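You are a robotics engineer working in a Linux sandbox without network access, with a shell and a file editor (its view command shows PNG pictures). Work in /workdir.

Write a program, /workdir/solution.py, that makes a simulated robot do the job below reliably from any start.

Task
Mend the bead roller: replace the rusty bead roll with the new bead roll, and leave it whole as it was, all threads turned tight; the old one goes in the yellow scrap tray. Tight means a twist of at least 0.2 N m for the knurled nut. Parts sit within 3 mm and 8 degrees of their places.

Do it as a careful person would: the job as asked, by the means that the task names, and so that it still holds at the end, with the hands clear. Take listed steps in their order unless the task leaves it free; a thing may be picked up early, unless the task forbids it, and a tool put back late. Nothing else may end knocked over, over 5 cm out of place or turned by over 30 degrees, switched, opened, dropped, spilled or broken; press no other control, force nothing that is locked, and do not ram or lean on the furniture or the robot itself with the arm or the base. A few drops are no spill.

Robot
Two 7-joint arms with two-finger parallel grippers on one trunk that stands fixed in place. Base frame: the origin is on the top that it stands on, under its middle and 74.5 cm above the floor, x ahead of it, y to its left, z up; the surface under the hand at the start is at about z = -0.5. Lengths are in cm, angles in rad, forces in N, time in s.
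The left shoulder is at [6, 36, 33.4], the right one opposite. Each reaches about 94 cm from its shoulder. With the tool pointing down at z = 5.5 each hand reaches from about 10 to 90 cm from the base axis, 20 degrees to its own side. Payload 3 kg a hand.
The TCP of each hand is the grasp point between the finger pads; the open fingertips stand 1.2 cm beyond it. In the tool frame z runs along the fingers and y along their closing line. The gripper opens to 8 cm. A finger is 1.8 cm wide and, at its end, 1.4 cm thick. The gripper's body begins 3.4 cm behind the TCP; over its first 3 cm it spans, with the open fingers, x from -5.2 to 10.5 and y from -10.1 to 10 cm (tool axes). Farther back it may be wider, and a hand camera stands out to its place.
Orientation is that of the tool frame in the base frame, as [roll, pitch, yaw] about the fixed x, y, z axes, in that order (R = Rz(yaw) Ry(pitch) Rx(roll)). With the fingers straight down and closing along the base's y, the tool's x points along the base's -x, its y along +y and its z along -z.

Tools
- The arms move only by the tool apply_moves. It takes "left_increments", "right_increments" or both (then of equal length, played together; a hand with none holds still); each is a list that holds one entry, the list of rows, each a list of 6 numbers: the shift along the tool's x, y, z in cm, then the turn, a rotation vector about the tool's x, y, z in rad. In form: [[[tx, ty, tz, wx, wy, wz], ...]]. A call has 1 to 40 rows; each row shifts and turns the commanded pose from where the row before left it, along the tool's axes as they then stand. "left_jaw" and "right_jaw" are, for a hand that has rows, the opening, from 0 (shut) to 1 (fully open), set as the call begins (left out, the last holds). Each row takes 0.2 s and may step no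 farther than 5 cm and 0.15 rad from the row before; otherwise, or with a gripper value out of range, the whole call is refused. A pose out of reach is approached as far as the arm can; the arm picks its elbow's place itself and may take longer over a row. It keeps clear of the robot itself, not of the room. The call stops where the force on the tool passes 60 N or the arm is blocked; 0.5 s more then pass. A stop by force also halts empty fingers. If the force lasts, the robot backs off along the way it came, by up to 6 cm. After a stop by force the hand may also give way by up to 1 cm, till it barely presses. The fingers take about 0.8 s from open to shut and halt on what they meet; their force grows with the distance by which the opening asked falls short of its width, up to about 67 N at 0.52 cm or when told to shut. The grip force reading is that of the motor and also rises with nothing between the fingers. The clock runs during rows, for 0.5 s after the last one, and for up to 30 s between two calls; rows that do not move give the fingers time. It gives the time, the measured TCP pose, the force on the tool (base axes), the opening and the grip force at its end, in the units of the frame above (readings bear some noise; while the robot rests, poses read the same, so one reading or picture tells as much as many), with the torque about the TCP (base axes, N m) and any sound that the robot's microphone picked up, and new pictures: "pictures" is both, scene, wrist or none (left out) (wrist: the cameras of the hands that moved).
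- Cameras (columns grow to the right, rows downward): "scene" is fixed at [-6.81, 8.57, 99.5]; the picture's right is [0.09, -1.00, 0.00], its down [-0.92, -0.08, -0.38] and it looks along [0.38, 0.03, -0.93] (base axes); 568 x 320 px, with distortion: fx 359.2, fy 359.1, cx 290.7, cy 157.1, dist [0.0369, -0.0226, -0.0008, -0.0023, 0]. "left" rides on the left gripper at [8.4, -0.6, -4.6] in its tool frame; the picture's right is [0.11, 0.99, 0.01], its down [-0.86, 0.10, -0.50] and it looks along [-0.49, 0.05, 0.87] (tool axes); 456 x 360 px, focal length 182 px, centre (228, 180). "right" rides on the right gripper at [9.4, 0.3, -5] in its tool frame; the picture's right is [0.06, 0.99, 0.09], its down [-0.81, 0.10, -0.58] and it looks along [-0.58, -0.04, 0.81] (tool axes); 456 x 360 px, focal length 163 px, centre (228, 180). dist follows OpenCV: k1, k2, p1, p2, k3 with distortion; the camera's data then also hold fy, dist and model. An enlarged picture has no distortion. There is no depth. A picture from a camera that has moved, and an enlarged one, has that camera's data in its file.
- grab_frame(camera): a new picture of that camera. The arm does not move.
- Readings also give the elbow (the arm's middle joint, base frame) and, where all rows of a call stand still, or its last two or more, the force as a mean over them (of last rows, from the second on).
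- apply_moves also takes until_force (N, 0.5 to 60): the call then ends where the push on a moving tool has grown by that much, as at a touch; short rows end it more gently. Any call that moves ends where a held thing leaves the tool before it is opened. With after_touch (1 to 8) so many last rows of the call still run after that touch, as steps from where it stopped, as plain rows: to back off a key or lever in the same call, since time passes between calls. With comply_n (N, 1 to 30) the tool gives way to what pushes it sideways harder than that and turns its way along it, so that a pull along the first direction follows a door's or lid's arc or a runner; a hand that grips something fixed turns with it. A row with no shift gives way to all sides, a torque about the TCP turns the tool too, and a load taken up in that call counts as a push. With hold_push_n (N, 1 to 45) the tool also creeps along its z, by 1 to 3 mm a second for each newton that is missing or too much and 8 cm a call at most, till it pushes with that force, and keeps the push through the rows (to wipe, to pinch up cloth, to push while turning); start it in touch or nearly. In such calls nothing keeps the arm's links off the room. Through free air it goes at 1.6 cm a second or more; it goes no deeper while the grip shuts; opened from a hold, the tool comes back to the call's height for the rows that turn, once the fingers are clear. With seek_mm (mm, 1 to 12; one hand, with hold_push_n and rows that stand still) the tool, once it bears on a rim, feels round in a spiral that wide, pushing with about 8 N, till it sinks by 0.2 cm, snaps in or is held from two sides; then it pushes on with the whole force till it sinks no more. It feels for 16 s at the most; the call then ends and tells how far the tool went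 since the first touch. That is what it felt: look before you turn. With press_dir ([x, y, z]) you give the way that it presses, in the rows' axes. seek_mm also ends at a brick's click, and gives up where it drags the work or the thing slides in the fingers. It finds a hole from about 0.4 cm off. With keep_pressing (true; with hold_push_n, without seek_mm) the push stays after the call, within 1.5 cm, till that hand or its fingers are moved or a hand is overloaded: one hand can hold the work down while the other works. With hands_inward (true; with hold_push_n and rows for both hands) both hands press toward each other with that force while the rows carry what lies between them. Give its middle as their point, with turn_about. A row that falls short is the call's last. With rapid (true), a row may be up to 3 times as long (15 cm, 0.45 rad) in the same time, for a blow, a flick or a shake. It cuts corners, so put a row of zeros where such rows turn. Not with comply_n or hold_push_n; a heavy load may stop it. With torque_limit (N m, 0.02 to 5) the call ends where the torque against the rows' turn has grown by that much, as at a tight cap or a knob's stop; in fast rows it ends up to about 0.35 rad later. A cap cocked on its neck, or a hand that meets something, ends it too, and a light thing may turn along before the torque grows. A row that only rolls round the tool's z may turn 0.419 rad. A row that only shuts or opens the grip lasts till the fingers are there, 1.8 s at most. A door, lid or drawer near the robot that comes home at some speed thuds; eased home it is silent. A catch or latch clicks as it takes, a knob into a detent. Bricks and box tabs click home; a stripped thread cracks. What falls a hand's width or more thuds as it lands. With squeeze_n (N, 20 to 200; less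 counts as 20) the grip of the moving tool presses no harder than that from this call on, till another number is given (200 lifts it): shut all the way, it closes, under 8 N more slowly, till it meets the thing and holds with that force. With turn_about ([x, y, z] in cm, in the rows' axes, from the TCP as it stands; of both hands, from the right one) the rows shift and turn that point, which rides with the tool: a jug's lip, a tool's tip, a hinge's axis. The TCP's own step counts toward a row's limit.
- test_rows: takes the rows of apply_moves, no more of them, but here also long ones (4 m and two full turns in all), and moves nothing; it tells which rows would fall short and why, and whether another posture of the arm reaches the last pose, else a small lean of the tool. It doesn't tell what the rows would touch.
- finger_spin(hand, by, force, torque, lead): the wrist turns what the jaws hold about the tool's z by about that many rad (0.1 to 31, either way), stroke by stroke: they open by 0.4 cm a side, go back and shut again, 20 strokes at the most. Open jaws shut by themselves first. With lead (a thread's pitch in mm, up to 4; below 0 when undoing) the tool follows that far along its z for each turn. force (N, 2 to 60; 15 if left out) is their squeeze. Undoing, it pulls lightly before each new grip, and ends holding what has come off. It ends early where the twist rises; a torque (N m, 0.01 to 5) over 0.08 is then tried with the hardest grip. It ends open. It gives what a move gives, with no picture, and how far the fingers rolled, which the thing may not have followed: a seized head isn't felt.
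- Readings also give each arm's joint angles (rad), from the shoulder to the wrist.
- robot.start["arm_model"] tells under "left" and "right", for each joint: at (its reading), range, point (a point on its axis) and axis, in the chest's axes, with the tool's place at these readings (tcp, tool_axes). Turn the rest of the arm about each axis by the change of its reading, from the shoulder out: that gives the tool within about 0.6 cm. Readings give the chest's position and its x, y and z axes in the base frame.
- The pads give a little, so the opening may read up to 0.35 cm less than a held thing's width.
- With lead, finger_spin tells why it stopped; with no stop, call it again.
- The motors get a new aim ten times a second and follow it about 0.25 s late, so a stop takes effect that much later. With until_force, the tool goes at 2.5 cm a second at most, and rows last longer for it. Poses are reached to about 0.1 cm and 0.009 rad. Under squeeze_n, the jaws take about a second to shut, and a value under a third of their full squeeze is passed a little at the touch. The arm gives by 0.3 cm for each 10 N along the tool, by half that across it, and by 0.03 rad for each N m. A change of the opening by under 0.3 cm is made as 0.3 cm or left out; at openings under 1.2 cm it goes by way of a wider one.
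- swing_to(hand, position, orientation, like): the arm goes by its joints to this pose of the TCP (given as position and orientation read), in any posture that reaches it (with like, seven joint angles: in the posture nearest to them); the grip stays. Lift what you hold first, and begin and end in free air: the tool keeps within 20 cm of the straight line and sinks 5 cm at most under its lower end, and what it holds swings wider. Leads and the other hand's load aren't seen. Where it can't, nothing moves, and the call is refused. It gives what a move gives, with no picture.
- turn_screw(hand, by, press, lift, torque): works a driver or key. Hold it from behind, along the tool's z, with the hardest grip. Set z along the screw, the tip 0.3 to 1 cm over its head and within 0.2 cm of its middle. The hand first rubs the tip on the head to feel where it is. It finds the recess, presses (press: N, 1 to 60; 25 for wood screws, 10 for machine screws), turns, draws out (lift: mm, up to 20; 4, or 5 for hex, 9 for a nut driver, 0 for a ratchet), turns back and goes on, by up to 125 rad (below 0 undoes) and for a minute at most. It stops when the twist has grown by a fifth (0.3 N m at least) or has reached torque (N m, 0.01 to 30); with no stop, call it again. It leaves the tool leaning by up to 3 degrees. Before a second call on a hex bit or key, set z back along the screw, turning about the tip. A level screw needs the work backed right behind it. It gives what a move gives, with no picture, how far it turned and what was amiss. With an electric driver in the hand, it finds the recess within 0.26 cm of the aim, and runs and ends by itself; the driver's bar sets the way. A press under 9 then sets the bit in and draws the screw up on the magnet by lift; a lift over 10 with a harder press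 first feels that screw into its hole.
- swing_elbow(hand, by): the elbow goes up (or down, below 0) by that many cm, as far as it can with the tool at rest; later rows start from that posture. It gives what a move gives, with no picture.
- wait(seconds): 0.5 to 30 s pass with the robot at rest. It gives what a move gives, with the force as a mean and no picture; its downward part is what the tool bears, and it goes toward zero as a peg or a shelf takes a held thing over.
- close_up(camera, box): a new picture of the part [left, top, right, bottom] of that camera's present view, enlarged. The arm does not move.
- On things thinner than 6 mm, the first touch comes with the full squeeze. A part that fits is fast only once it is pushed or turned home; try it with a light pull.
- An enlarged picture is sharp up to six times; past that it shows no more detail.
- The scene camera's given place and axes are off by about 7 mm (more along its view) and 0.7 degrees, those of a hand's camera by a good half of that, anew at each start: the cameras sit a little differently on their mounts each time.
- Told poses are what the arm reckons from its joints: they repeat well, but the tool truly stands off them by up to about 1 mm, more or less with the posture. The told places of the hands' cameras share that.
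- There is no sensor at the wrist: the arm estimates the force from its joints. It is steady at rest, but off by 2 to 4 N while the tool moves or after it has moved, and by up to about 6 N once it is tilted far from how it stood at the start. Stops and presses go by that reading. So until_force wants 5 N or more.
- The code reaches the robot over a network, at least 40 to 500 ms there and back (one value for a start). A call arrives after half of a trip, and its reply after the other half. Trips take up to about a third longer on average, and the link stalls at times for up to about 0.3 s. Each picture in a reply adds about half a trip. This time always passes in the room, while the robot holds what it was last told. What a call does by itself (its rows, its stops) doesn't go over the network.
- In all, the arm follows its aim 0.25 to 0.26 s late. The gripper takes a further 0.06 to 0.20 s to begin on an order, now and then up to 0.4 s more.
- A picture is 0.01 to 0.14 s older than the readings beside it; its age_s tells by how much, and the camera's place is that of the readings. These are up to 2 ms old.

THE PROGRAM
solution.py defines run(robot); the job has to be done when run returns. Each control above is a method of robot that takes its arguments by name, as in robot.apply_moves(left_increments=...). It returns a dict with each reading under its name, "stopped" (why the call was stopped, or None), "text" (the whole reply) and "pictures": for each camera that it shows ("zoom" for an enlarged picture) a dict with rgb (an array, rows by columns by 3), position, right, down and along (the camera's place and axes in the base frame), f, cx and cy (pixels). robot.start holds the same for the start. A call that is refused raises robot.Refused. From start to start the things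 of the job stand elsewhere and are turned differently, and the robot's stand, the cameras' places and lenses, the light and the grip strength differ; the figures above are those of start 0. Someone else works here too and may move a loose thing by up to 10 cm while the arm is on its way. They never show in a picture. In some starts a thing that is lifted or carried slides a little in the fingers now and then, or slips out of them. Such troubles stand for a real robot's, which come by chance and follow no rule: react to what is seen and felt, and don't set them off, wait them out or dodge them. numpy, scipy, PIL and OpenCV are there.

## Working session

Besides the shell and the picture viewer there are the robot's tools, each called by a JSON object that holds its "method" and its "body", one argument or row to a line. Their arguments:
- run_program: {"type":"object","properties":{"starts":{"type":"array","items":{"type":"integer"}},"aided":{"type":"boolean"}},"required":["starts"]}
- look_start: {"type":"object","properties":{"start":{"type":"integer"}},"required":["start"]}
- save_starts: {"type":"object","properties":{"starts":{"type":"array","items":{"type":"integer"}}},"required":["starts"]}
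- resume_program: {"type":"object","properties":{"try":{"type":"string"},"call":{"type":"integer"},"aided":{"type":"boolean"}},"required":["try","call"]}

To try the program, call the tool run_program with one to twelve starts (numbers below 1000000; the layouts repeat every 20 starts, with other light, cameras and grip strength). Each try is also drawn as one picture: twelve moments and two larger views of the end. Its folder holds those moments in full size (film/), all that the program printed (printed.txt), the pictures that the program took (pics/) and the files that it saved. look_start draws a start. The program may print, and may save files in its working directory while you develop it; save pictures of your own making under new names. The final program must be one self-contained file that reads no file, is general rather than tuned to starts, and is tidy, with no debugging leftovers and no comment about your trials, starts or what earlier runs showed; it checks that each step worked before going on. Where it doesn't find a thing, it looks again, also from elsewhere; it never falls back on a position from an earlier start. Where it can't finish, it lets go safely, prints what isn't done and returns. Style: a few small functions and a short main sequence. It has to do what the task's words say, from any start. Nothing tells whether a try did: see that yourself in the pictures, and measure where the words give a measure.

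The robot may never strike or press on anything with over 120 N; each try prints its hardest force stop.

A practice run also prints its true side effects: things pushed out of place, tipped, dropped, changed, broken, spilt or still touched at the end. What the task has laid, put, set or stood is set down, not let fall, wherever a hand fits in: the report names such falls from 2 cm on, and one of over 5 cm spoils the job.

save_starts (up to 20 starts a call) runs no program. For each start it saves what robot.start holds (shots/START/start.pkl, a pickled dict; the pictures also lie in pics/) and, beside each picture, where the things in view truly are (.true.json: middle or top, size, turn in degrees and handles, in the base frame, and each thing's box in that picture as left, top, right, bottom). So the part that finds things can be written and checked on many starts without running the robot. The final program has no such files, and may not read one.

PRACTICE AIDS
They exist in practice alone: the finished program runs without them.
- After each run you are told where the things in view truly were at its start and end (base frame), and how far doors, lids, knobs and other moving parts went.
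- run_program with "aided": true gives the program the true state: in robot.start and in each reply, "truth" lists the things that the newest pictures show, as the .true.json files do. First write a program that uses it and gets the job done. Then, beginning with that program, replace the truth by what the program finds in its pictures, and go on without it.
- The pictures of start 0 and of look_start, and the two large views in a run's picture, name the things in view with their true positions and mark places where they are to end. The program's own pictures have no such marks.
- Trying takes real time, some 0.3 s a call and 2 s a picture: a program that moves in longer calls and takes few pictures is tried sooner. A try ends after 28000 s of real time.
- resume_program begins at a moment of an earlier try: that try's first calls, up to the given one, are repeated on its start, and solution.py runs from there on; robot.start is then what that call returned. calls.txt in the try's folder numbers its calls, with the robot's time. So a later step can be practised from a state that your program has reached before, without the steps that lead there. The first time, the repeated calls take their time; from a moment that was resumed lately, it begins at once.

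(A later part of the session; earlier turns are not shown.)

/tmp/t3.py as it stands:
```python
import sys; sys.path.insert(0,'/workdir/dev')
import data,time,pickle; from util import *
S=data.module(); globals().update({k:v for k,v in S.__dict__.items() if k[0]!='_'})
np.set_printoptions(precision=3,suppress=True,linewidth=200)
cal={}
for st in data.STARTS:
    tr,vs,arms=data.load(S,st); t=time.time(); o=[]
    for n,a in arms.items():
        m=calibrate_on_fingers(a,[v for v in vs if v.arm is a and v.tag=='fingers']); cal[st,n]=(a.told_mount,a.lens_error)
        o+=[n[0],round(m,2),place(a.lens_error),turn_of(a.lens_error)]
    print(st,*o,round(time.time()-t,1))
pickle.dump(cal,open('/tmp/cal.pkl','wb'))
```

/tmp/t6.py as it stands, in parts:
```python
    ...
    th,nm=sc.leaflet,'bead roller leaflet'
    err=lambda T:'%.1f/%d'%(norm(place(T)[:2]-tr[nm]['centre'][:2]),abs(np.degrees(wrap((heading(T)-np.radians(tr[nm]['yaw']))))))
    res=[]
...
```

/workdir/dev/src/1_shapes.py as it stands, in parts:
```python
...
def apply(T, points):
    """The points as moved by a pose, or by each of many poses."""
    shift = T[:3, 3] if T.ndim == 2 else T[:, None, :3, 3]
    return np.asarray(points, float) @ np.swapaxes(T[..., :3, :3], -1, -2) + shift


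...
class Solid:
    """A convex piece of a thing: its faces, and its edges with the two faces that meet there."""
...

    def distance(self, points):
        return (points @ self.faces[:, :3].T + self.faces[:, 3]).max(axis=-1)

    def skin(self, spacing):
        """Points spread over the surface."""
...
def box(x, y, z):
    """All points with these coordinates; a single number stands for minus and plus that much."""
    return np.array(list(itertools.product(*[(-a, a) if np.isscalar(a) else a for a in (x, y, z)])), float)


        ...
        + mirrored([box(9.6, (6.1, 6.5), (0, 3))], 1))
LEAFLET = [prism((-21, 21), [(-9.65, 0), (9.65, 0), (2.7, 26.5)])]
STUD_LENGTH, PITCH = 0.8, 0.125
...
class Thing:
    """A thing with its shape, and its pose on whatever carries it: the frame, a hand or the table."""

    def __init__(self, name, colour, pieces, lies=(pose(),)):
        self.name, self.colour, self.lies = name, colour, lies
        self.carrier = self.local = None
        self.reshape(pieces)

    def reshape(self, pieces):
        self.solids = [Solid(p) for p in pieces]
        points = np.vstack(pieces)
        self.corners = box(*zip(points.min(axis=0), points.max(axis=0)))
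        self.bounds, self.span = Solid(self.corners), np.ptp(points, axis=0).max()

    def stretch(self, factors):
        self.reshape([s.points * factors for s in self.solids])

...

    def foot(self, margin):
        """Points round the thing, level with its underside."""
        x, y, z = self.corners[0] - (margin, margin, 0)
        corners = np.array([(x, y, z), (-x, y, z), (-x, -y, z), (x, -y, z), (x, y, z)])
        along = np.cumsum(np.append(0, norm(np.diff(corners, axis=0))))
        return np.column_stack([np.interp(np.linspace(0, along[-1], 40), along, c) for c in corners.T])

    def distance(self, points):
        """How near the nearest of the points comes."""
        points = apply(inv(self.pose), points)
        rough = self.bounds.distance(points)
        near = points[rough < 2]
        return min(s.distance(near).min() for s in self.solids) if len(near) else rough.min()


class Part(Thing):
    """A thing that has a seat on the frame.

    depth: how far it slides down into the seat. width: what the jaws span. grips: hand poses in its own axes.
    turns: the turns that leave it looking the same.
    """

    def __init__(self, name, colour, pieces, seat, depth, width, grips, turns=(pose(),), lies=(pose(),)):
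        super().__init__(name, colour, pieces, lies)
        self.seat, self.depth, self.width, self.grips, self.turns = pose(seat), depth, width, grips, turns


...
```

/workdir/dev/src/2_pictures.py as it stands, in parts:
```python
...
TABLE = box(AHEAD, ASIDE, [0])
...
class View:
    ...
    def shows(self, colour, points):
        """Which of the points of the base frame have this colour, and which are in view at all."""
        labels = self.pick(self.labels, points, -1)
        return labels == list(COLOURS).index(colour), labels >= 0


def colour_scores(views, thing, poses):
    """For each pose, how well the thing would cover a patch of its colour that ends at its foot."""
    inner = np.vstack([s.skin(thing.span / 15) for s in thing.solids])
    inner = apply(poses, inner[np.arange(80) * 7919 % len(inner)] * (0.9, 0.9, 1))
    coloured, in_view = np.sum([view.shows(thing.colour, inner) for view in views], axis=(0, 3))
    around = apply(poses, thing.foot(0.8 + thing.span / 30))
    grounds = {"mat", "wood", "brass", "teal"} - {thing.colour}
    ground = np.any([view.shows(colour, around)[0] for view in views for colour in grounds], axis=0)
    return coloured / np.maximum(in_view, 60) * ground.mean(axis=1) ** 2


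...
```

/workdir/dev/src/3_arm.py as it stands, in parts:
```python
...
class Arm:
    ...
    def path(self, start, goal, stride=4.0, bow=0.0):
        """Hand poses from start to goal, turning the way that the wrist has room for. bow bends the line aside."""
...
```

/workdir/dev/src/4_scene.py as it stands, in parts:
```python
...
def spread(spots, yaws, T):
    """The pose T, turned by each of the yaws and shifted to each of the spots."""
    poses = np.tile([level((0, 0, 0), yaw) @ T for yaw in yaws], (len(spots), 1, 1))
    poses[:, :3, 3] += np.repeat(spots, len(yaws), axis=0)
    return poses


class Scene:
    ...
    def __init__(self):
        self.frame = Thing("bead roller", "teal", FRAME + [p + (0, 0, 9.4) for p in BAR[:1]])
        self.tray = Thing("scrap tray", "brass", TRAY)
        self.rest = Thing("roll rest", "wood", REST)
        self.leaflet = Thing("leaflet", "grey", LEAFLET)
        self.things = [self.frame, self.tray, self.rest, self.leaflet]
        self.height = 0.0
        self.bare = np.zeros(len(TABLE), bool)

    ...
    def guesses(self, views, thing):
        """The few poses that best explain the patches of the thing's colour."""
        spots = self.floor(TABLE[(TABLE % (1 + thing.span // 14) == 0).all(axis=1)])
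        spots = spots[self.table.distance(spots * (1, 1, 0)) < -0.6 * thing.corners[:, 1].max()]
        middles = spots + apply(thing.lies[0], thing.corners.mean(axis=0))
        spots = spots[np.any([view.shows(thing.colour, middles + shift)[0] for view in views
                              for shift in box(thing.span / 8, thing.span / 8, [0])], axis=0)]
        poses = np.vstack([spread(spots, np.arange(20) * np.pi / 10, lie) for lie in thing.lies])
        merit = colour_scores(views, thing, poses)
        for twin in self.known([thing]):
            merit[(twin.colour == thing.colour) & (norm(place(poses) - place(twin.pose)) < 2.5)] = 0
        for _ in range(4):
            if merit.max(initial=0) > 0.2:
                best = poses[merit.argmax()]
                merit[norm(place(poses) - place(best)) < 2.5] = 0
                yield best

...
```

View /tmp/a.png

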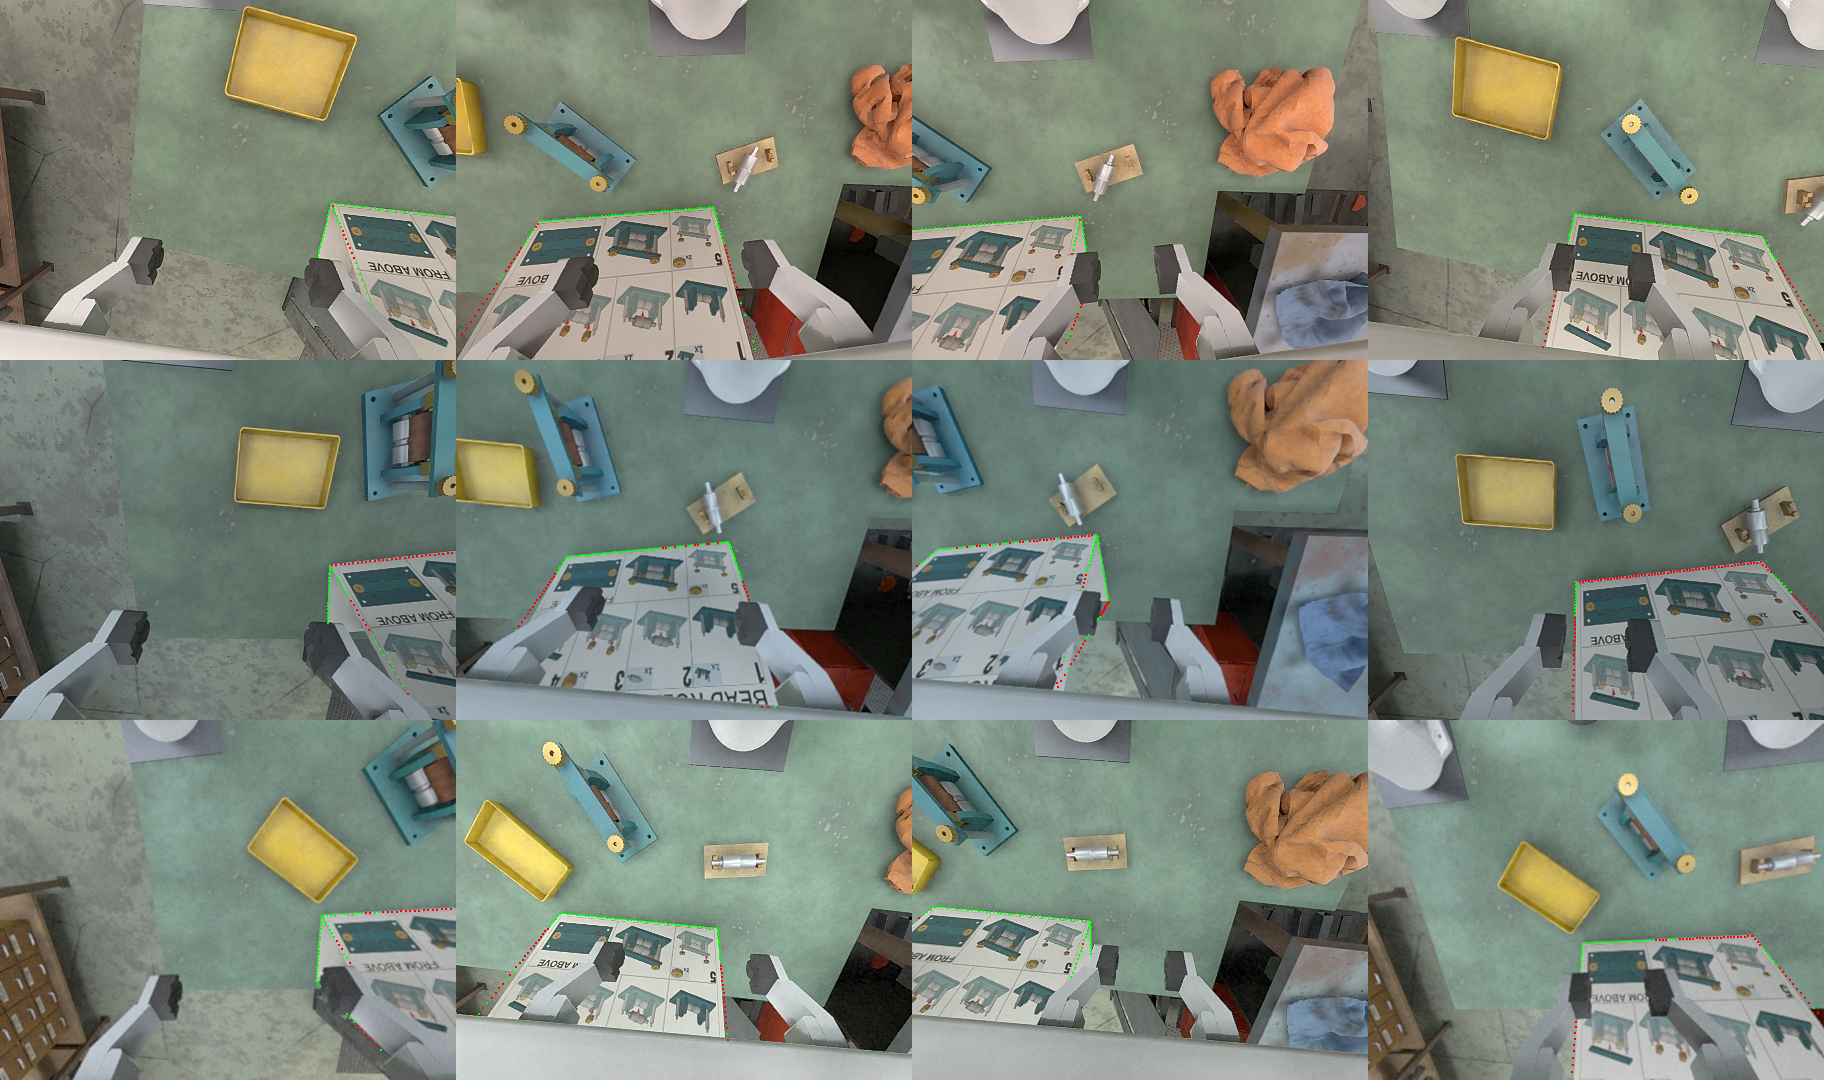

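```bash
cd /workdir && cat > /tmp/e.py <<'EOF'
import sys; sys.path.insert(0,'dev'); from edit import *
rep('1_shapes.py','[(-9.65, 0), (9.65, 0), (2.7, 26.5)]','[(0, 0), (19.3, 0), (12.35, 26.5)]')
sub('1_shapes.py','    def reshape(self, pieces):','    def stretch','''    def reshape(self, pieces):
        self.solids = [Solid(p) for p in pieces]
        points = np.vstack(pieces)
        self.corners = box(*zip(points.min(axis=0), points.max(axis=0)))
        self.bounds, self.span = Solid(self.corners), np.ptp(points, axis=0).max()
        self.skin = np.vstack([s.skin(self.span / 15) for s in self.solids])

''')
sub('1_shapes.py','    def foot(self, margin):','    def distance(self, points):\n        """How near','''    def marks(self):
        """Points that should show the thing's colour, and points round it that should show the ground."""
        x, y, z = self.corners[0] - np.array([1, 1, 0]) * (0.8 + self.span / 30)
        along = np.linspace(-1, 1, 10)
        return (self.skin[np.arange(80) * 7919 % len(self.skin)] * (0.9, 0.9, 1),
                np.vstack([box(x * along, y, [z]), box(x, y * along, [z])]))

''')
rep('1_shapes.py','class Part(Thing):','''class Leaflet(Thing):
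    def marks(self):
        """It hides the ground behind it, so it is told by its front edge alone."""
        along = np.linspace(-20, 20, 20)
        return box(along, (0.5, 1.5), [1]), np.vstack([box(along, [-2], [0]), box((-25, -23, 23, 25), (0, 1, 2), [0])])


class Part(Thing):''')
sub('2_pictures.py','    inner = np.vstack([s.skin(thing.span','    grounds =','''    inner, around = (apply(poses, points) for points in thing.marks())
    coloured, in_view = np.sum([view.shows(thing.colour, inner) for view in views], axis=(0, 3))
''')
rep('4_scene.py','Thing("leaflet"','Leaflet("leaflet"')
rep('4_scene.py','< -0.6 * thing.corners[:, 1].max()]','< 0.6 * thing.corners[0, 1]]')
rep('4_scene.py','np.arange(20) * np.pi / 10, lie) for lie in thing.lies])','yaws, lie) for lie in thing.lies])')
rep('4_scene.py','        poses = np.vstack([spread(','        yaws = np.arange(0, 2 * np.pi, min(np.pi / 10, 5 / thing.span))\n        poses = np.vstack([spread(')
rep('4_scene.py','(TABLE % (1 + thing.span // 14) == 0)','(TABLE % (1 + (thing.span > 14)) == 0)')
EOF
python3 /tmp/e.py; sed -i "s/err=lambda T:'%.1f\/%d'%(norm(place(T)\[:2\]/err=lambda T:'%.1f\/%d'%(norm(apply(T,(0,9.65,0))[:2]/; s/np.radians(tr\[nm\]\['yaw'\]))$/np.radians(tr[nm]['yaw']))@pose((0,-9.65,0))/" /tmp/t6.py; python3 /tmp/t6.py; python3 /tmp/t4.py
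```

```text
1 true 0.96 | 17.4/179 0.97 19.3/179 0.34 0.10 | 7.8/11 0.84 6.7/12 0.27 0.53 | 1.9/1 0.80 0.2/0 0.58 0.96 | 15.3/11 0.77 14.3/2 0.36 0.53 3.4
2 true 1.00 | 0.2/2 0.99 0.1/0 0.70 1.00 | 19.0/4 0.77 13.2/13 0.17 0.19 | 2.8/4 0.77 0.1/0 0.71 1.00 | 24.0/11 0.70 18.6/29 0.29 0.30 3.6
3 true 0.83 | 18.4/179 0.87 17.5/179 0.23 0.85 | 15.2/1 0.77 8.7/16 0.46 0.42 | 43.2/1 0.76 44.6/2 0.54 0.77 | 1.8/1 0.75 0.4/0 0.82 0.96 3.1
6 true 0.93 | 0.1/1 0.94 0.2/0 0.66 0.94 | 10.1/7 0.82 5.6/12 0.45 0.35 | 17.3/176 0.76 17.2/176 0.51 0.59 | 18.2/176 0.76 17.4/176 0.44 0.68 3.7
7 true 0.88 | 8.5/2 0.83 5.8/9 0.35 0.52 | 16.0/4 0.81 12.8/0 0.47 0.54 | 7.7/171 0.80 6.8/179 0.41 0.45 | 44.5/2 0.76 41.2/0 0.82 0.61 2.9
9 true 0.97 | 16.8/179 0.88 13.7/178 0.33 0.24 | 1.3/2 0.83 0.2/0 0.71 0.96 | 12.5/3 0.81 10.3/5 0.33 0.62 | 8.5/10 0.75 2.5/0 0.56 0.05 3.6
10 true 0.91 | 18.6/3 0.82 12.8/10 0.28 0.55 | 1.0/3 0.81 0.1/0 0.71 0.97 | 46.5/10 0.73 45.6/6 0.60 0.47 | 14.7/10 0.69 13.6/3 0.35 0.38 2.9
11 true 0.93 | 17.7/178 0.97 21.6/160 0.22 0.17 | 1.6/0 0.91 0.3/0 0.68 0.97 | 18.9/76 0.80 16.7/87 0.50 0.44 | 13.4/5 0.79 10.7/8 0.29 0.64 3.5
15 true 0.91 | 17.4/178 0.91 12.8/166 0.38 0.20 | 9.8/9 0.88 6.8/12 0.28 0.51 | 1.7/2 0.84 0.4/0 0.63 0.98 | 2.3/2 0.78 0.4/0 0.72 0.98 3.7
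16 true 0.88 | 1.3/2 0.79 0.1/0 0.57 0.94 | 7.1/10 0.75 2.1/0 0.61 0.08 | 1.6/2 0.70 0.1/0 0.75 0.94 | 7.0/2 0.69 1.9/0 0.66 0.78 3.3
17 true 0.92 | 1.6/1 0.92 0.2/0 0.79 0.96 | 48.3/8 0.81 49.3/7 0.61 0.44 | 16.9/1 0.80 11.0/17 0.27 0.45 | 18.8/5 0.78 11.5/19 0.42 0.43 3.3
18 true 0.96 | 0.9/2 0.82 0.1/0 0.73 0.98 | 2.6/2 0.75 0.1/0 0.73 0.98 | 17.8/2 0.74 15.5/3 0.53 0.57 | 2.1/2 0.68 0.1/0 0.76 0.98 3.3
1 | frame 1.1/2 0.0/0 0.85 | leaflet 7.7/0 5.4/6 0.31 | tray 0.4/4 0.1/0 0.94 | rest 1.3/5 0.1/0 0.95 | roll 0.4/4 0.2/0 0.70 7.7
2 | frame 1.1/2 0.1/0 0.84 | leaflet 9.5/2 9.5/0 0.74 | tray 0.9/5 0.2/0 0.85 | rest 0.8/9 0.1/0 0.89 | roll 0.6/4 0.1/0 0.40 8.1
3 | frame 1.1/1 0.2/0 0.91 | leaflet 8.7/0 10.1/0 0.44 | tray 1.3/3 0.2/0 0.84 | rest 0.3/2 0.2/0 0.88 | roll 0.5/8 0.3/0 0.70 7.1
6 | frame 0.6/10 0.1/0 0.79 | leaflet 9.6/1 9.5/0 0.61 | tray 1.5/0 0.2/0 0.90 | rest 1.3/7 0.1/0 0.89 | roll 0.2/0 0.2/1 0.70 8.3
7 | frame 1.0/1 0.1/0 0.87 | leaflet 1.1/2 3.8/9 0.39 | tray 0.4/1 0.1/0 0.92 | rest 1.3/0 0.2/0 0.95 | roll 0.4/1 0.4/1 0.47 6.7
9 | frame 0.8/3 0.1/0 0.86 | leaflet 7.2/0 4.9/1 0.34 | tray 1.2/0 0.4/0 0.64 | rest 0.6/3 0.1/0 0.93 | roll 1.1/3 0.3/0 0.57 8.1
10 | frame 1.8/2 0.2/0 0.90 | leaflet 13.2/3 8.6/9 0.31 | tray 0.8/7 0.4/0 0.95 | rest 0.1/4 0.1/0 0.92 | roll 0.4/10 0.6/6 0.69 7.1
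11 | frame 1.0/20 0.3/0 0.83 | leaflet 8.0/1 12.6/18 0.16 | tray 1.4/5 0.3/0 0.89 | rest 1.1/2 0.2/0 0.89 | roll 0.3/1 0.2/0 0.56 8.2
15 | frame 0.9/0 0.1/0 0.83 | leaflet 7.7/1 4.9/16 0.24 | tray 0.8/0 0.5/0 1.00 | rest 1.3/0 0.1/0 0.86 | roll 0.2/4 0.2/0 0.39 8.2
16 | frame 0.6/11 0.0/0 0.60 | leaflet 9.1/2 9.7/0 0.59 | tray 1.0/5 0.2/0 0.86 | rest 1.3/0 0.1/0 0.96 | roll 0.4/0 0.1/1 0.57 7.9
17 | frame 1.4/2 0.2/0 0.85 | leaflet 10.1/1 9.8/0 0.81 | tray 1.0/0 0.2/0 0.89 | rest 0.9/3 0.1/0 0.81 | roll 1.3/4 0.1/0 0.74 7.8
18 | frame 0.5/6 0.2/0 0.80 | leaflet 8.8/2 9.7/0 0.71 | tray 0.8/6 0.2/0 0.81 | rest 0.3/7 0.1/0 0.88 | roll 0.7/6 0.1/0 0.68 7.8
```

```bash
cd /workdir && cat > /tmp/e.py <<'EOF'
import sys; sys.path.insert(0,'dev'); from edit import *
rep('1_shapes.py','a hand or the table."""\n','a hand or the table."""\n    grounds = {"mat"}\n')
rep('1_shapes.py','looking the same.\n    """\n','looking the same.\n    """\n    grounds = {"mat", "wood", "brass", "teal"}\n')
rep('1_shapes.py','box(along, (0.5, 1.5), [1])','box(along, (1.2, 2), [1])')
rep('2_pictures.py','''    grounds = {"mat", "wood", "brass", "teal"} - {thing.colour}
''','')
rep('2_pictures.py','for colour in grounds], axis=0)','for colour in thing.grounds - {thing.colour}], 0)')
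EOF
python3 /tmp/e.py;  python3 /tmp/t6.py; python3 /tmp/t4.py | cut -d'|' -f1,2,4-
```

```text
1 true 0.76 | 0.1/1 0.85 0.2/0 0.64 0.79 | 36.1/1 0.72 38.7/0 0.76 0.40 | 9.9/1 0.69 11.8/0 0.54 0.43 | 5.2/179 0.65 0.0/179 0.60 0.47 2.0
2 true 0.92 | 0.2/2 0.94 0.1/0 0.70 0.92 | 2.8/4 0.78 0.1/0 0.79 0.92 | 6.8/4 0.77 2.6/0 0.49 0.75 | 6.4/2 0.75 0.1/0 0.71 0.92 2.4
3 true 0.62 | 1.2/1 0.92 0.4/0 0.82 0.75 | 3.6/1 0.83 0.4/0 0.82 0.75 | 43.2/1 0.75 44.6/2 0.54 0.69 | 3.6/4 0.73 0.4/0 0.81 0.75 1.8
6 true 0.72 | 8.3/1 0.72 2.9/0 0.64 0.64 | 0.1/1 0.72 0.2/0 0.66 0.76 | 2.8/5 0.70 0.2/0 0.72 0.76 | 2.9/1 0.68 0.2/0 0.71 0.76 2.2
7 true 0.70 | 2.9/2 0.84 0.1/0 0.68 0.73 | 7.7/171 0.81 6.8/179 0.41 0.41 | 1.7/177 0.78 0.1/179 0.52 0.61 | 2.1/2 0.75 0.1/0 0.65 0.72 1.8
9 true 0.84 | 1.8/2 0.77 0.2/0 0.83 0.82 | 1.3/2 0.70 0.2/0 0.71 0.82 | 3.6/2 0.65 0.2/0 0.73 0.82 | 67.8/84 0.64 67.2/89 0.87 0.51 1.8
10 true 0.78 | 1.2/2 0.91 0.1/0 0.76 0.82 | 4.5/2 0.82 0.1/0 0.76 0.82 | 2.8/3 0.78 0.1/0 0.76 0.82 | 8.4/2 0.72 6.9/0 0.59 0.54 1.7
11 true 0.68 | 0.6/0 0.87 0.3/0 0.80 0.88 | 3.5/0 0.72 0.3/0 0.69 0.89 | 8.8/0 0.69 3.4/0 0.62 0.68 | 7.5/0 0.66 2.7/0 0.62 0.69 2.0
15 true 0.71 | 0.5/3 0.78 0.4/0 0.63 0.88 | 63.8/85 0.67 64.5/86 0.70 0.41 | 2.3/2 0.65 0.4/0 0.72 0.88 | 63.1/85 0.64 63.9/86 0.58 0.35 1.9
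16 true 0.72 | 1.6/2 0.90 0.1/0 0.75 0.76 | 7.0/2 0.69 1.9/0 0.59 0.66 | 3.2/2 0.68 0.1/0 0.72 0.72 | 4.0/4 0.66 2.1/0 0.51 0.09 2.0
17 true 0.65 | 1.6/1 0.84 0.2/0 0.79 0.79 | 4.9/1 0.80 0.2/0 0.79 0.79 | 48.3/8 0.74 49.3/7 0.73 0.41 | 4.5/5 0.64 0.2/0 0.76 0.79 1.8
18 true 0.87 | 1.6/3 0.91 0.1/0 0.76 0.92 | 5.3/3 0.84 2.8/0 0.63 0.71 | 2.1/2 0.84 0.1/0 0.76 0.92 | 5.8/2 0.77 0.1/0 0.78 0.92 2.0
1 | frame 1.1/2 0.0/0 0.85 | tray 0.4/4 0.1/0 0.93 | rest 1.3/5 0.1/0 0.93 | roll 0.4/4 0.2/0 0.64 5.8
2 | frame 1.1/2 0.1/0 0.83 | tray 0.9/6 0.2/0 0.88 | rest 0.8/9 0.1/0 0.89 | roll 0.6/4 0.1/0 0.40 6.6
3 | frame 1.1/1 0.2/0 0.91 | tray 1.1/2 0.3/0 0.81 | rest 0.3/2 0.2/0 0.91 | roll 0.5/8 0.2/0 0.53 5.1
6 | frame 0.6/10 0.1/0 0.88 | tray 1.5/0 0.2/0 0.90 | rest 1.3/7 0.1/0 0.89 | roll 0.2/0 0.2/1 0.70 6.4
7 | frame 1.0/1 0.1/0 0.87 | tray 0.4/1 0.1/0 0.92 | rest 1.3/0 0.2/0 0.95 | roll 0.4/1 0.4/1 0.47 5.3
9 | frame 0.8/3 0.1/0 0.86 | tray 1.2/0 0.4/0 0.64 | rest 0.6/3 0.1/0 0.93 | roll 1.1/3 0.3/0 0.57 6.1
10 | frame 1.8/2 0.2/0 0.90 | tray 0.8/8 0.4/0 0.97 | rest 0.1/4 0.1/0 0.92 | roll 0.4/10 0.6/6 0.69 5.2
11 | frame 1.0/20 0.3/0 0.75 | tray 1.4/5 0.3/0 0.86 | rest 1.1/2 0.2/0 0.89 | roll 0.3/1 0.2/1 0.60 6.4
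15 | frame 0.9/0 0.1/0 0.83 | tray 0.8/0 0.3/0 0.90 | rest 1.3/0 0.1/0 0.86 | roll 0.2/4 0.2/0 0.39 6.6
16 | frame 0.6/3 0.1/0 0.71 | tray 1.0/5 0.2/0 0.86 | rest 1.3/0 0.1/0 0.96 | roll 0.4/0 0.1/1 0.57 6.4
17 | frame 1.4/2 0.2/0 0.85 | tray 1.0/0 0.2/0 0.89 | rest 0.9/3 0.1/0 0.81 | roll 1.3/4 0.1/0 0.74 6.4
18 | frame 0.5/6 0.2/0 0.69 | tray 0.8/5 0.2/0 0.80 | rest 0.3/7 0.1/0 0.88 | roll 0.7/6 0.1/0 0.68 5.8
```

```bash
cd /workdir && for r in 008 009; do echo == $r; cut -c1-210 runs/${r}_start0/printed.txt | head -70; sed -n '/^def run/,$p' runs/${r}_start0/solution.py; done
```

```text
== 008
right go [24.07  3.72 22.  ] err [-0.03 -0.04  0.02] [-0.002 -0.     0.   ] F [ 1.6  0.7 -0.4] w 4.3 q [ 2.855  0.92  -1.759  2.489  1.018  1.171  1.503] None 578.1
right go [24.07  3.72 15.  ] err [ 0.   -0.06 -0.02] [-0.001 -0.003 -0.   ] F [ 1.3 -0.6  0.1] w 4.3 q [ 1.236  0.01  -0.093  2.611  0.005  0.524 -2.602] None 585.9
right go [24.07  3.72 12.2 ] err [ 0.03 -0.01  0.03] [-0.001 -0.003  0.002] F [ 0.4  0.  -0.8] w 4.3 q [ 1.23   0.089 -0.084  2.611  0.023  0.445 -2.615] None 586.9
right go [24.07  3.72 11.4 ] err [0.04 0.   0.01] [-0.004  0.005  0.001] F [ 0.8 -1.   1.1] w 4.3 q [ 1.232  0.113 -0.084  2.613  0.009  0.414 -2.601] None 587.8
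turn [24.07  3.73 11.32] [-3.141, 0.003, 3.11] F [ 0.8 -1.3  1.6] Mz 0.12 w 2.88 q [ 1.574 -0.408  1.093] 591.8  None []
      [([24.1, 3.7, 10.6], -135.0), ([28.7, 10.1, 5.0], -126.0)]
back [24.06  3.79 11.32] [-3.14, -0.002, 0.606] F [ 0.2 -1.5  1.5] Mz -0.13 w 3.98 q [ 1.133  0.012 -2.602] 595.2  None []
turn [24.05  3.71 11.21] [-3.142, 0.003, 3.108] F [ 1.2 -1.7 -0.2] Mz -0.08 w 2.9 q [ 1.599 -0.431  1.086] 599.7  None []
      [([24.0, 3.7, 10.5], 8.0), ([28.6, 10.1, 5.0], -126.0)]
back [24.04  3.75 11.19] [-3.14, -0.002, 0.609] F [-1.4 -1.3  0.2] Mz -0.07 w 4.0 q [ 1.143e+00  2.000e-03 -2.604e+00] 603.0  None []
turn [24.03  3.75 11.1 ] [3.141, 0.0, 3.109] F [ 0.4 -0.9 -0.1] Mz -0.08 w 2.9 q [ 1.607 -0.438  1.077] 607.2  None []
      [([24.0, 3.7, 10.4], 151.0), ([28.6, 10.1, 5.0], -126.0)]
back [24.07  3.75 11.07] [3.141, -0.005, 0.609] F [ 0.5 -1.4 -1. ] Mz -0.02 w 4.0 q [ 1.143  0.    -2.599] 610.5  None []
turn [24.05  3.74 11.  ] [3.142, 0.002, 3.108] F [-0.8 -1.1 -0.8] Mz -0.03 w 2.85 q [ 1.614 -0.443  1.073] 614.3  None []
      [([24.0, 3.7, 10.4], -67.0), ([28.6, 10.1, 5.0], -126.0)]
back [24.08  3.77 11.01] [3.14, -0.002, 0.606] F [-0.5 -0.5  1.5] Mz -0.03 w 3.95 q [ 1.131  0.012 -2.595] 617.7  None []
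turn [24.13  3.74 10.93] [-3.141, 0.0, -2.621] F [ 0.6 -1.4 -0.4] Mz -0.01 w 2.9 q [ 1.531 -0.367  0.534] 621.5 stopped in row 10 (right hand): the torque grew by the amount asked; the commanded pose is now the
      [([24.0, 3.7, 10.3], 113.0), ([28.6, 10.1, 5.0], -126.0)]
more [24.13  3.73 10.93] [3.142, 0.0, -2.714] F [ 2.9 -1.4 -1. ] Mz 0.22 w 2.9 q [ 1.539 -0.374  0.625] 623.2  None []
more [24.13  3.73 10.93] [-3.141, 0.002, -2.801] F [ 2.  -1.3 -0.5] Mz 0.06 w 2.9 q [ 1.546 -0.38   0.712] 624.6  None []
more [24.15  3.72 10.93] [3.141, 0.002, -2.894] F [ 1.  -0.2 -0.6] Mz 0.0 w 2.88 q [ 1.555 -0.387  0.803] 626.0  None []
      [([24.0, 3.7, 10.3], 113.0), ([28.6, 10.1, 5.0], -126.0)]
open [24.14  3.72 10.93] [3.141, 0.002, -2.896] F [ 0.8 -0.1 -0.7] Mz -0.05 w 3.98 q [ 1.555 -0.387  0.805] 627.5  None []
right go [24.07  3.72 10.93] err [0.02 0.08 0.06] [ 0.003 -0.003 -0.81 ] F [ 0.5 -0.2 -0.7] w 3.98 q [ 2.637  0.84  -1.375  2.503  1.203  0.902  2.072] None 631.3
spin [24.1   3.78 10.98] [3.141, -0.005, -2.637] F [0.6 0.6 0.2] Mz 0.01 w 4.38 q [ 2.211 -0.988  0.286] 658.9  3.002 []
      [([24.0, 3.7, 10.3], 110.0), ([28.6, 10.1, 5.0], -126.0)]
  >> [24.1   3.78 10.98] [ 3.141 -0.005 -2.637] F [0.6 0.6 0.2] M [0.0, 0.08, 0.01] w 4.38 g 0.1 q [ 2.211  0.253 -0.988  2.585  0.492  0.468  0.286] | clock: 658.9 | stops so far: 1, the hardest at 64 N | fing
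right go [24.07  3.72 10.98] err [0.   0.08 0.03] [ 0.006  0.002 -0.809] F [ 2.1 -1.4 -1.6] w 4.38 q [ 2.642  0.846 -1.379  2.505  1.215  0.908  2.066] None 663.5
shut [24.04  3.79 11.  ] [-3.136, -0.003, 1.407] F [ 3.1 -1.6 -1. ] Mz -0.16 w 2.85 q [ 2.642 -1.377  2.068] 665.4  None []
more [24.    3.77 11.01] [3.142, -0.005, 1.407] F [ 2.5 -1.4 -0.9] Mz -0.16 w 2.83 q [ 2.646 -1.379  2.072] 666.8  None []
more [24.    3.77 11.01] [3.142, -0.005, 1.407] F [ 2.3 -1.9 -0.5] Mz -0.13 w 2.83 q [ 2.646 -1.379  2.07 ] 668.1  None []
more [24.    3.77 11.01] [3.142, -0.005, 1.407] F [ 2.4 -1.6 -0.5] Mz -0.09 w 2.83 q [ 2.646 -1.379  2.07 ] 669.5  None []
      [([24.0, 3.7, 10.3], 110.0), ([28.6, 10.1, 5.0], -126.0)]
shut [24.01  3.77 11.01] [3.142, -0.005, 1.407] F [ 1.8 -2.  -0.5] Mz -0.08 w 2.8 q [ 2.646 -1.379  2.07 ] 671.3  None []
more [24.01  3.77 11.01] [3.142, -0.005, 1.407] F [ 2.6 -1.4 -1.4] Mz -0.13 w 2.8 q [ 2.646 -1.379  2.072] 672.7  None []
more [24.    3.77 11.01] [3.142, -0.005, 1.405] F [ 2.2 -1.7 -0.8] Mz -0.21 w 2.8 q [ 2.648 -1.379  2.072] 674.1  None []
more [24.01  3.77 11.02] [-3.141, -0.005, 1.403] F [ 0.4 -2.7  0.3] Mz -0.12 w 2.8 q [ 2.648 -1.379  2.073] 675.5  None []
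      [([24.0, 3.7, 10.3], 110.0), ([28.6, 10.1, 5.0], -126.0)]
shut [24.    3.77 11.02] [-3.141, -0.007, 1.396] F [ 4.7 -0.4 -1.6] Mz -0.31 w 2.77 q [ 2.648 -1.379  2.08 ] 677.3  None []
more [24.    3.77 11.02] [-3.141, -0.005, 1.396] F [ 3.1 -0.9 -1.5] Mz -0.25 w 2.77 q [ 2.648 -1.379  2.08 ] 678.7  None []
more [24.    3.77 11.02] [-3.141, -0.005, 1.396] F [ 3.2 -0.6 -1.5] Mz -0.29 w 2.77 q [ 2.648 -1.379  2.08 ] 680.0  None []
more [24.    3.77 11.02] [-3.141, -0.005, 1.396] F [ 2.  -1.6 -1.1] Mz -0.22 w 2.75 q [ 2.648 -1.379  2.08 ] 681.4  None []
      [([24.0, 3.7, 10.3], 112.0), ([28.6, 10.1, 5.0], -126.0)]
def run(robot):
    L, A = Arm(robot, 'left'), Arm(robot, 'right')
    Z = np.array([0, 0, 1.]); p = np.array([24.07, 3.72, 0])
    R = down(-0.1)
    A.go(p + 22 * Z)
    A.r = robot.swing_to(hand='right', position=list(p + 22 * Z), orientation=list(Rot.from_matrix(down(0.6)).as_euler('xyz')), like=[1.1, 0, 0, 2.2, 0, 0.9, -2.5])
    R = down(0.6)
    A.go(p + 15 * Z, R); A.go(p + 12.2 * Z, R); A.go(p + 11.4 * Z, R)
    for k in range(8):
        A.rows([[0] * 6] + [[0, 0, 0.00833, 0, 0, 0.4188]] * 9, jaw=0, squeeze_n=20, torque_limit=0.3); st(A, 'turn'); tr(robot)
        if A.r['stopped']: break
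        A.rows([[0] * 6] + [[0, 0, 0, 0, 0, -0.4188]] * 9, jaw=4); st(A, 'back')
    for k in range(3):
        A.rows([[0, 0, 0, 0, 0, 0.03]] * 3); st(A, 'more')
    tr(robot)
    A.rows([[0] * 6], jaw=4); st(A, 'open')
    A.go([*p[:2], A.p[2]], R)
    A.r = robot.finger_spin(hand='right', by=3, lead=1.25, torque=0.35); st(A, 'spin'); tr(robot); extra(A)
    A.go([*p[:2], A.p[2]], R)
    for sq in (30, 45, 70):
        A.rows([[0] * 6], jaw=0, squeeze_n=sq); st(A, 'shut')
        for k in range(3):
            A.rows([[0, 0, 0, 0, 0, 0.02]] * 3); st(A, 'more')
        tr(robot)
== 009
back [24.08  3.78 10.92] [3.138, 0.0, -1.21] F [-0.5  0.4  1.4] Mz -0.17 w 3.98 q [ 1.379 -0.223 -0.846] 629.1  None []
shut [24.08  3.74 10.91] [3.138, 0.0, -1.215] F [-3.6  0.9  1.2] Mz -0.1 w 2.8 q [ 1.381 -0.223 -0.838] 630.8  None []
more [24.08  3.74 10.91] [3.138, -0.002, -1.248] F [-3.5  0.1  1.2] Mz 0.13 w 2.8 q [ 1.384 -0.225 -0.805] 632.0  None []
more [24.08  3.72 10.91] [3.14, -0.003, -1.284] F [-3.9 -1.2  1.4] Mz 0.23 w 2.8 q [ 1.386 -0.229 -0.766] 633.2  None []
more [24.08  3.72 10.91] [-3.141, -0.004, -1.327] F [-1.5 -0.8  1.3] Mz 0.28 w 2.83 q [ 1.391 -0.232 -0.723] 634.3  None []
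more [24.08  3.74 10.91] [-3.141, -0.003, -1.368] F [-2.2 -2.4  1.7] Mz 0.09 w 2.85 q [ 1.395 -0.236 -0.677] 635.5  None []
more [24.08  3.74 10.91] [3.141, -0.005, -1.408] F [-1.7 -0.8  2. ] Mz 0.14 w 2.85 q [ 1.398 -0.239 -0.639] 636.6  None []
      [([24.0, 3.7, 10.3], 108.0), ([28.6, 10.1, 5.0], -126.0)]
shut [24.08  3.74 10.91] [-3.142, -0.005, -1.414] F [-4.4 -0.9  2.4] Mz -0.01 w 2.85 q [ 1.398 -0.239 -0.634] 638.5  None []
more [24.08  3.73 10.91] [-3.142, 0.004, -1.448] F [-1.1 -0.5  1.9] Mz 0.21 w 2.85 q [ 1.398 -0.239 -0.607] 639.7  None []
more [24.08  3.69 10.92] [3.141, 0.0, -1.49] F [-2.8 -2.8  2.1] Mz -0.02 w 2.88 q [ 1.401 -0.243 -0.564] 641.6  None []
more [24.08  3.75 10.92] [3.142, -0.004, -1.532] F [-2.2 -2.5  1.7] Mz 0.26 w 2.88 q [ 1.405 -0.246 -0.52 ] 642.8  None []
more [24.08  3.74 10.92] [-3.141, -0.005, -1.573] F [-2.3 -0.3  2. ] Mz 0.2 w 2.88 q [ 1.408 -0.25  -0.478] 643.9  None []
more [24.08  3.75 10.93] [3.141, 0.0, -1.609] F [-2.3 -0.3  1.8] Mz 0.2 w 2.88 q [ 1.41  -0.251 -0.447] 645.1  None []
      [([24.0, 3.7, 10.3], 107.0), ([28.6, 10.1, 5.0], -126.0)]
shut [24.08  3.75 10.94] [-3.141, -0.002, -1.618] F [-3.   0.6  1.8] Mz 0.07 w 2.85 q [ 1.412 -0.251 -0.438] 647.0  None []
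more [24.08  3.76 10.94] [-3.141, -0.002, -1.651] F [ 1.3 -1.   2.1] Mz 0.32 w 2.85 q [ 1.414 -0.255 -0.405] 648.1  None []
more [24.09  3.77 10.95] [-3.141, -0.002, -1.693] F [ 1.2 -0.3  2.1] Mz 0.17 w 2.85 q [ 1.417 -0.257 -0.363] 649.3  None []
more [24.09  3.77 10.96] [3.141, -0.002, -1.738] F [1.9 1.6 0.9] Mz -0.09 w 2.85 q [ 1.421 -0.26  -0.318] 650.5  None []
more [24.06  3.78 10.97] [3.142, -0.004, -1.779] F [ 1.3  1.5 -0.2] Mz -0.08 w 2.83 q [ 1.422 -0.264 -0.279] 651.6  None []
more [24.06  3.78 10.98] [-3.141, -0.004, -1.82] F [ 0.4  1.8 -0.5] Mz -0.21 w 2.8 q [ 1.426 -0.267 -0.236] 652.8  None []
      [([24.0, 3.7, 10.3], 107.0), ([28.6, 10.1, 5.0], -126.0)]
back [24.05  3.82 11.  ] [3.141, -0.003, -1.52] F [ 0.5 -0.2 -0.4] Mz -0.01 w 4.0 q [ 1.382 -0.225 -0.524] 655.4  None []
tl0.35 [24.04  3.79 11.03] [-3.141, -0.003, -1.527] F [-0.1  0.   0.8] Mz -0.01 w 2.85 q [ 1.381 -0.223 -0.515] 656.9 stopped in row 3 (right hand): the torque grew by the amount asked; the commanded pose is no
      [([24.0, 3.7, 10.3], 106.0), ([28.6, 10.1, 5.0], -126.0)]
back [24.08  3.76 11.  ] [3.142, -0.005, -1.22] F [ 1.8  1.  -1.3] Mz 0.08 w 4.05 q [ 1.335 -0.182 -0.812] 658.7  None []
tl0.5 [24.05  3.76 11.04] [-3.141, -0.005, -1.335] F [ 1.   0.  -1.4] Mz -0.15 w 2.75 q [ 1.342 -0.187 -0.698] 661.1 stopped in row 6 (right hand): the torque grew by the amount asked; the commanded pose is now
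      [([24.0, 3.7, 10.3], 104.0), ([28.6, 10.1, 5.0], -126.0)]
back [24.03  3.76 11.02] [3.142, -0.005, -1.021] F [ 2.1 -0.9 -0.2] Mz 0.01 w 4.05 q [ 1.299 -0.145 -0.998] 662.9  None []
tl0.7 [24.05  3.79 11.04] [-3.142, -0.003, -1.485] F [-1.3  0.5  1.2] Mz -0.07 w 2.75 q [ 1.328 -0.173 -0.546] 669.2 stopped in row 18 (right hand): the torque grew by the amount asked; the commanded pose is no
      [([24.1, 3.7, 10.3], 97.0), ([28.6, 10.1, 5.0], -126.0)]
back [24.05  3.79 11.03] [-3.141, -0.005, -1.171] F [ 0.2 -0.3  0.3] Mz -0.04 w 4.05 q [ 1.283 -0.131 -0.846] 670.9  None []
spin [24.05  3.77 11.04] [3.141, -0.005, -1.473] F [ 0.   0.7 -0.4] Mz -0.01 w 4.45 q [ 1.295 -0.143 -0.548] 685.0 the twist at the wrist rose to the torque asked for 0.297 []
      [([24.1, 3.7, 10.3], 96.0), ([28.6, 10.1, 5.0], -126.0)]
  >> [24.05  3.77 11.04] [ 3.141 -0.005 -1.473] F [ 0.   0.7 -0.4] M [-0.11, -0.02, -0.01] w 4.45 g 0.1 q [ 1.295  0.127 -0.143  2.606  0.037  0.414 -0.548] | clock: 685.0 | stops so far: 1, the hardest at 64 N
def run(robot):
    L, A = Arm(robot, 'left'), Arm(robot, 'right')
    A.rows([[0, 0, 0, 0, 0, -0.4188]] * 4); st(A, 'back')
    for sq in (30, 45, 70):
        A.rows([[0] * 6], jaw=0, squeeze_n=sq); st(A, 'shut')
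        for k in range(5):
            A.rows([[0, 0, 0, 0, 0, 0.02]] * 2); st(A, 'more')
        tr(robot)
    for tl in (0.35, 0.5, 0.7):
        A.rows([[0] * 6] + [[0, 0, 0, 0, 0, -0.3]], jaw=4); st(A, 'back')
        A.rows([[0] * 6] + [[0, 0, 0, 0, 0, 0.03]] * 20, jaw=0, torque_limit=tl); st(A, 'tl%s' % tl); tr(robot)
    A.rows([[0] * 6] + [[0, 0, 0, 0, 0, -0.3]], jaw=4); st(A, 'back')
    A.r = robot.finger_spin(hand='right', by=2, lead=1.25, torque=0.35, force=50); st(A, 'spin'); tr(robot); extra(A)
```

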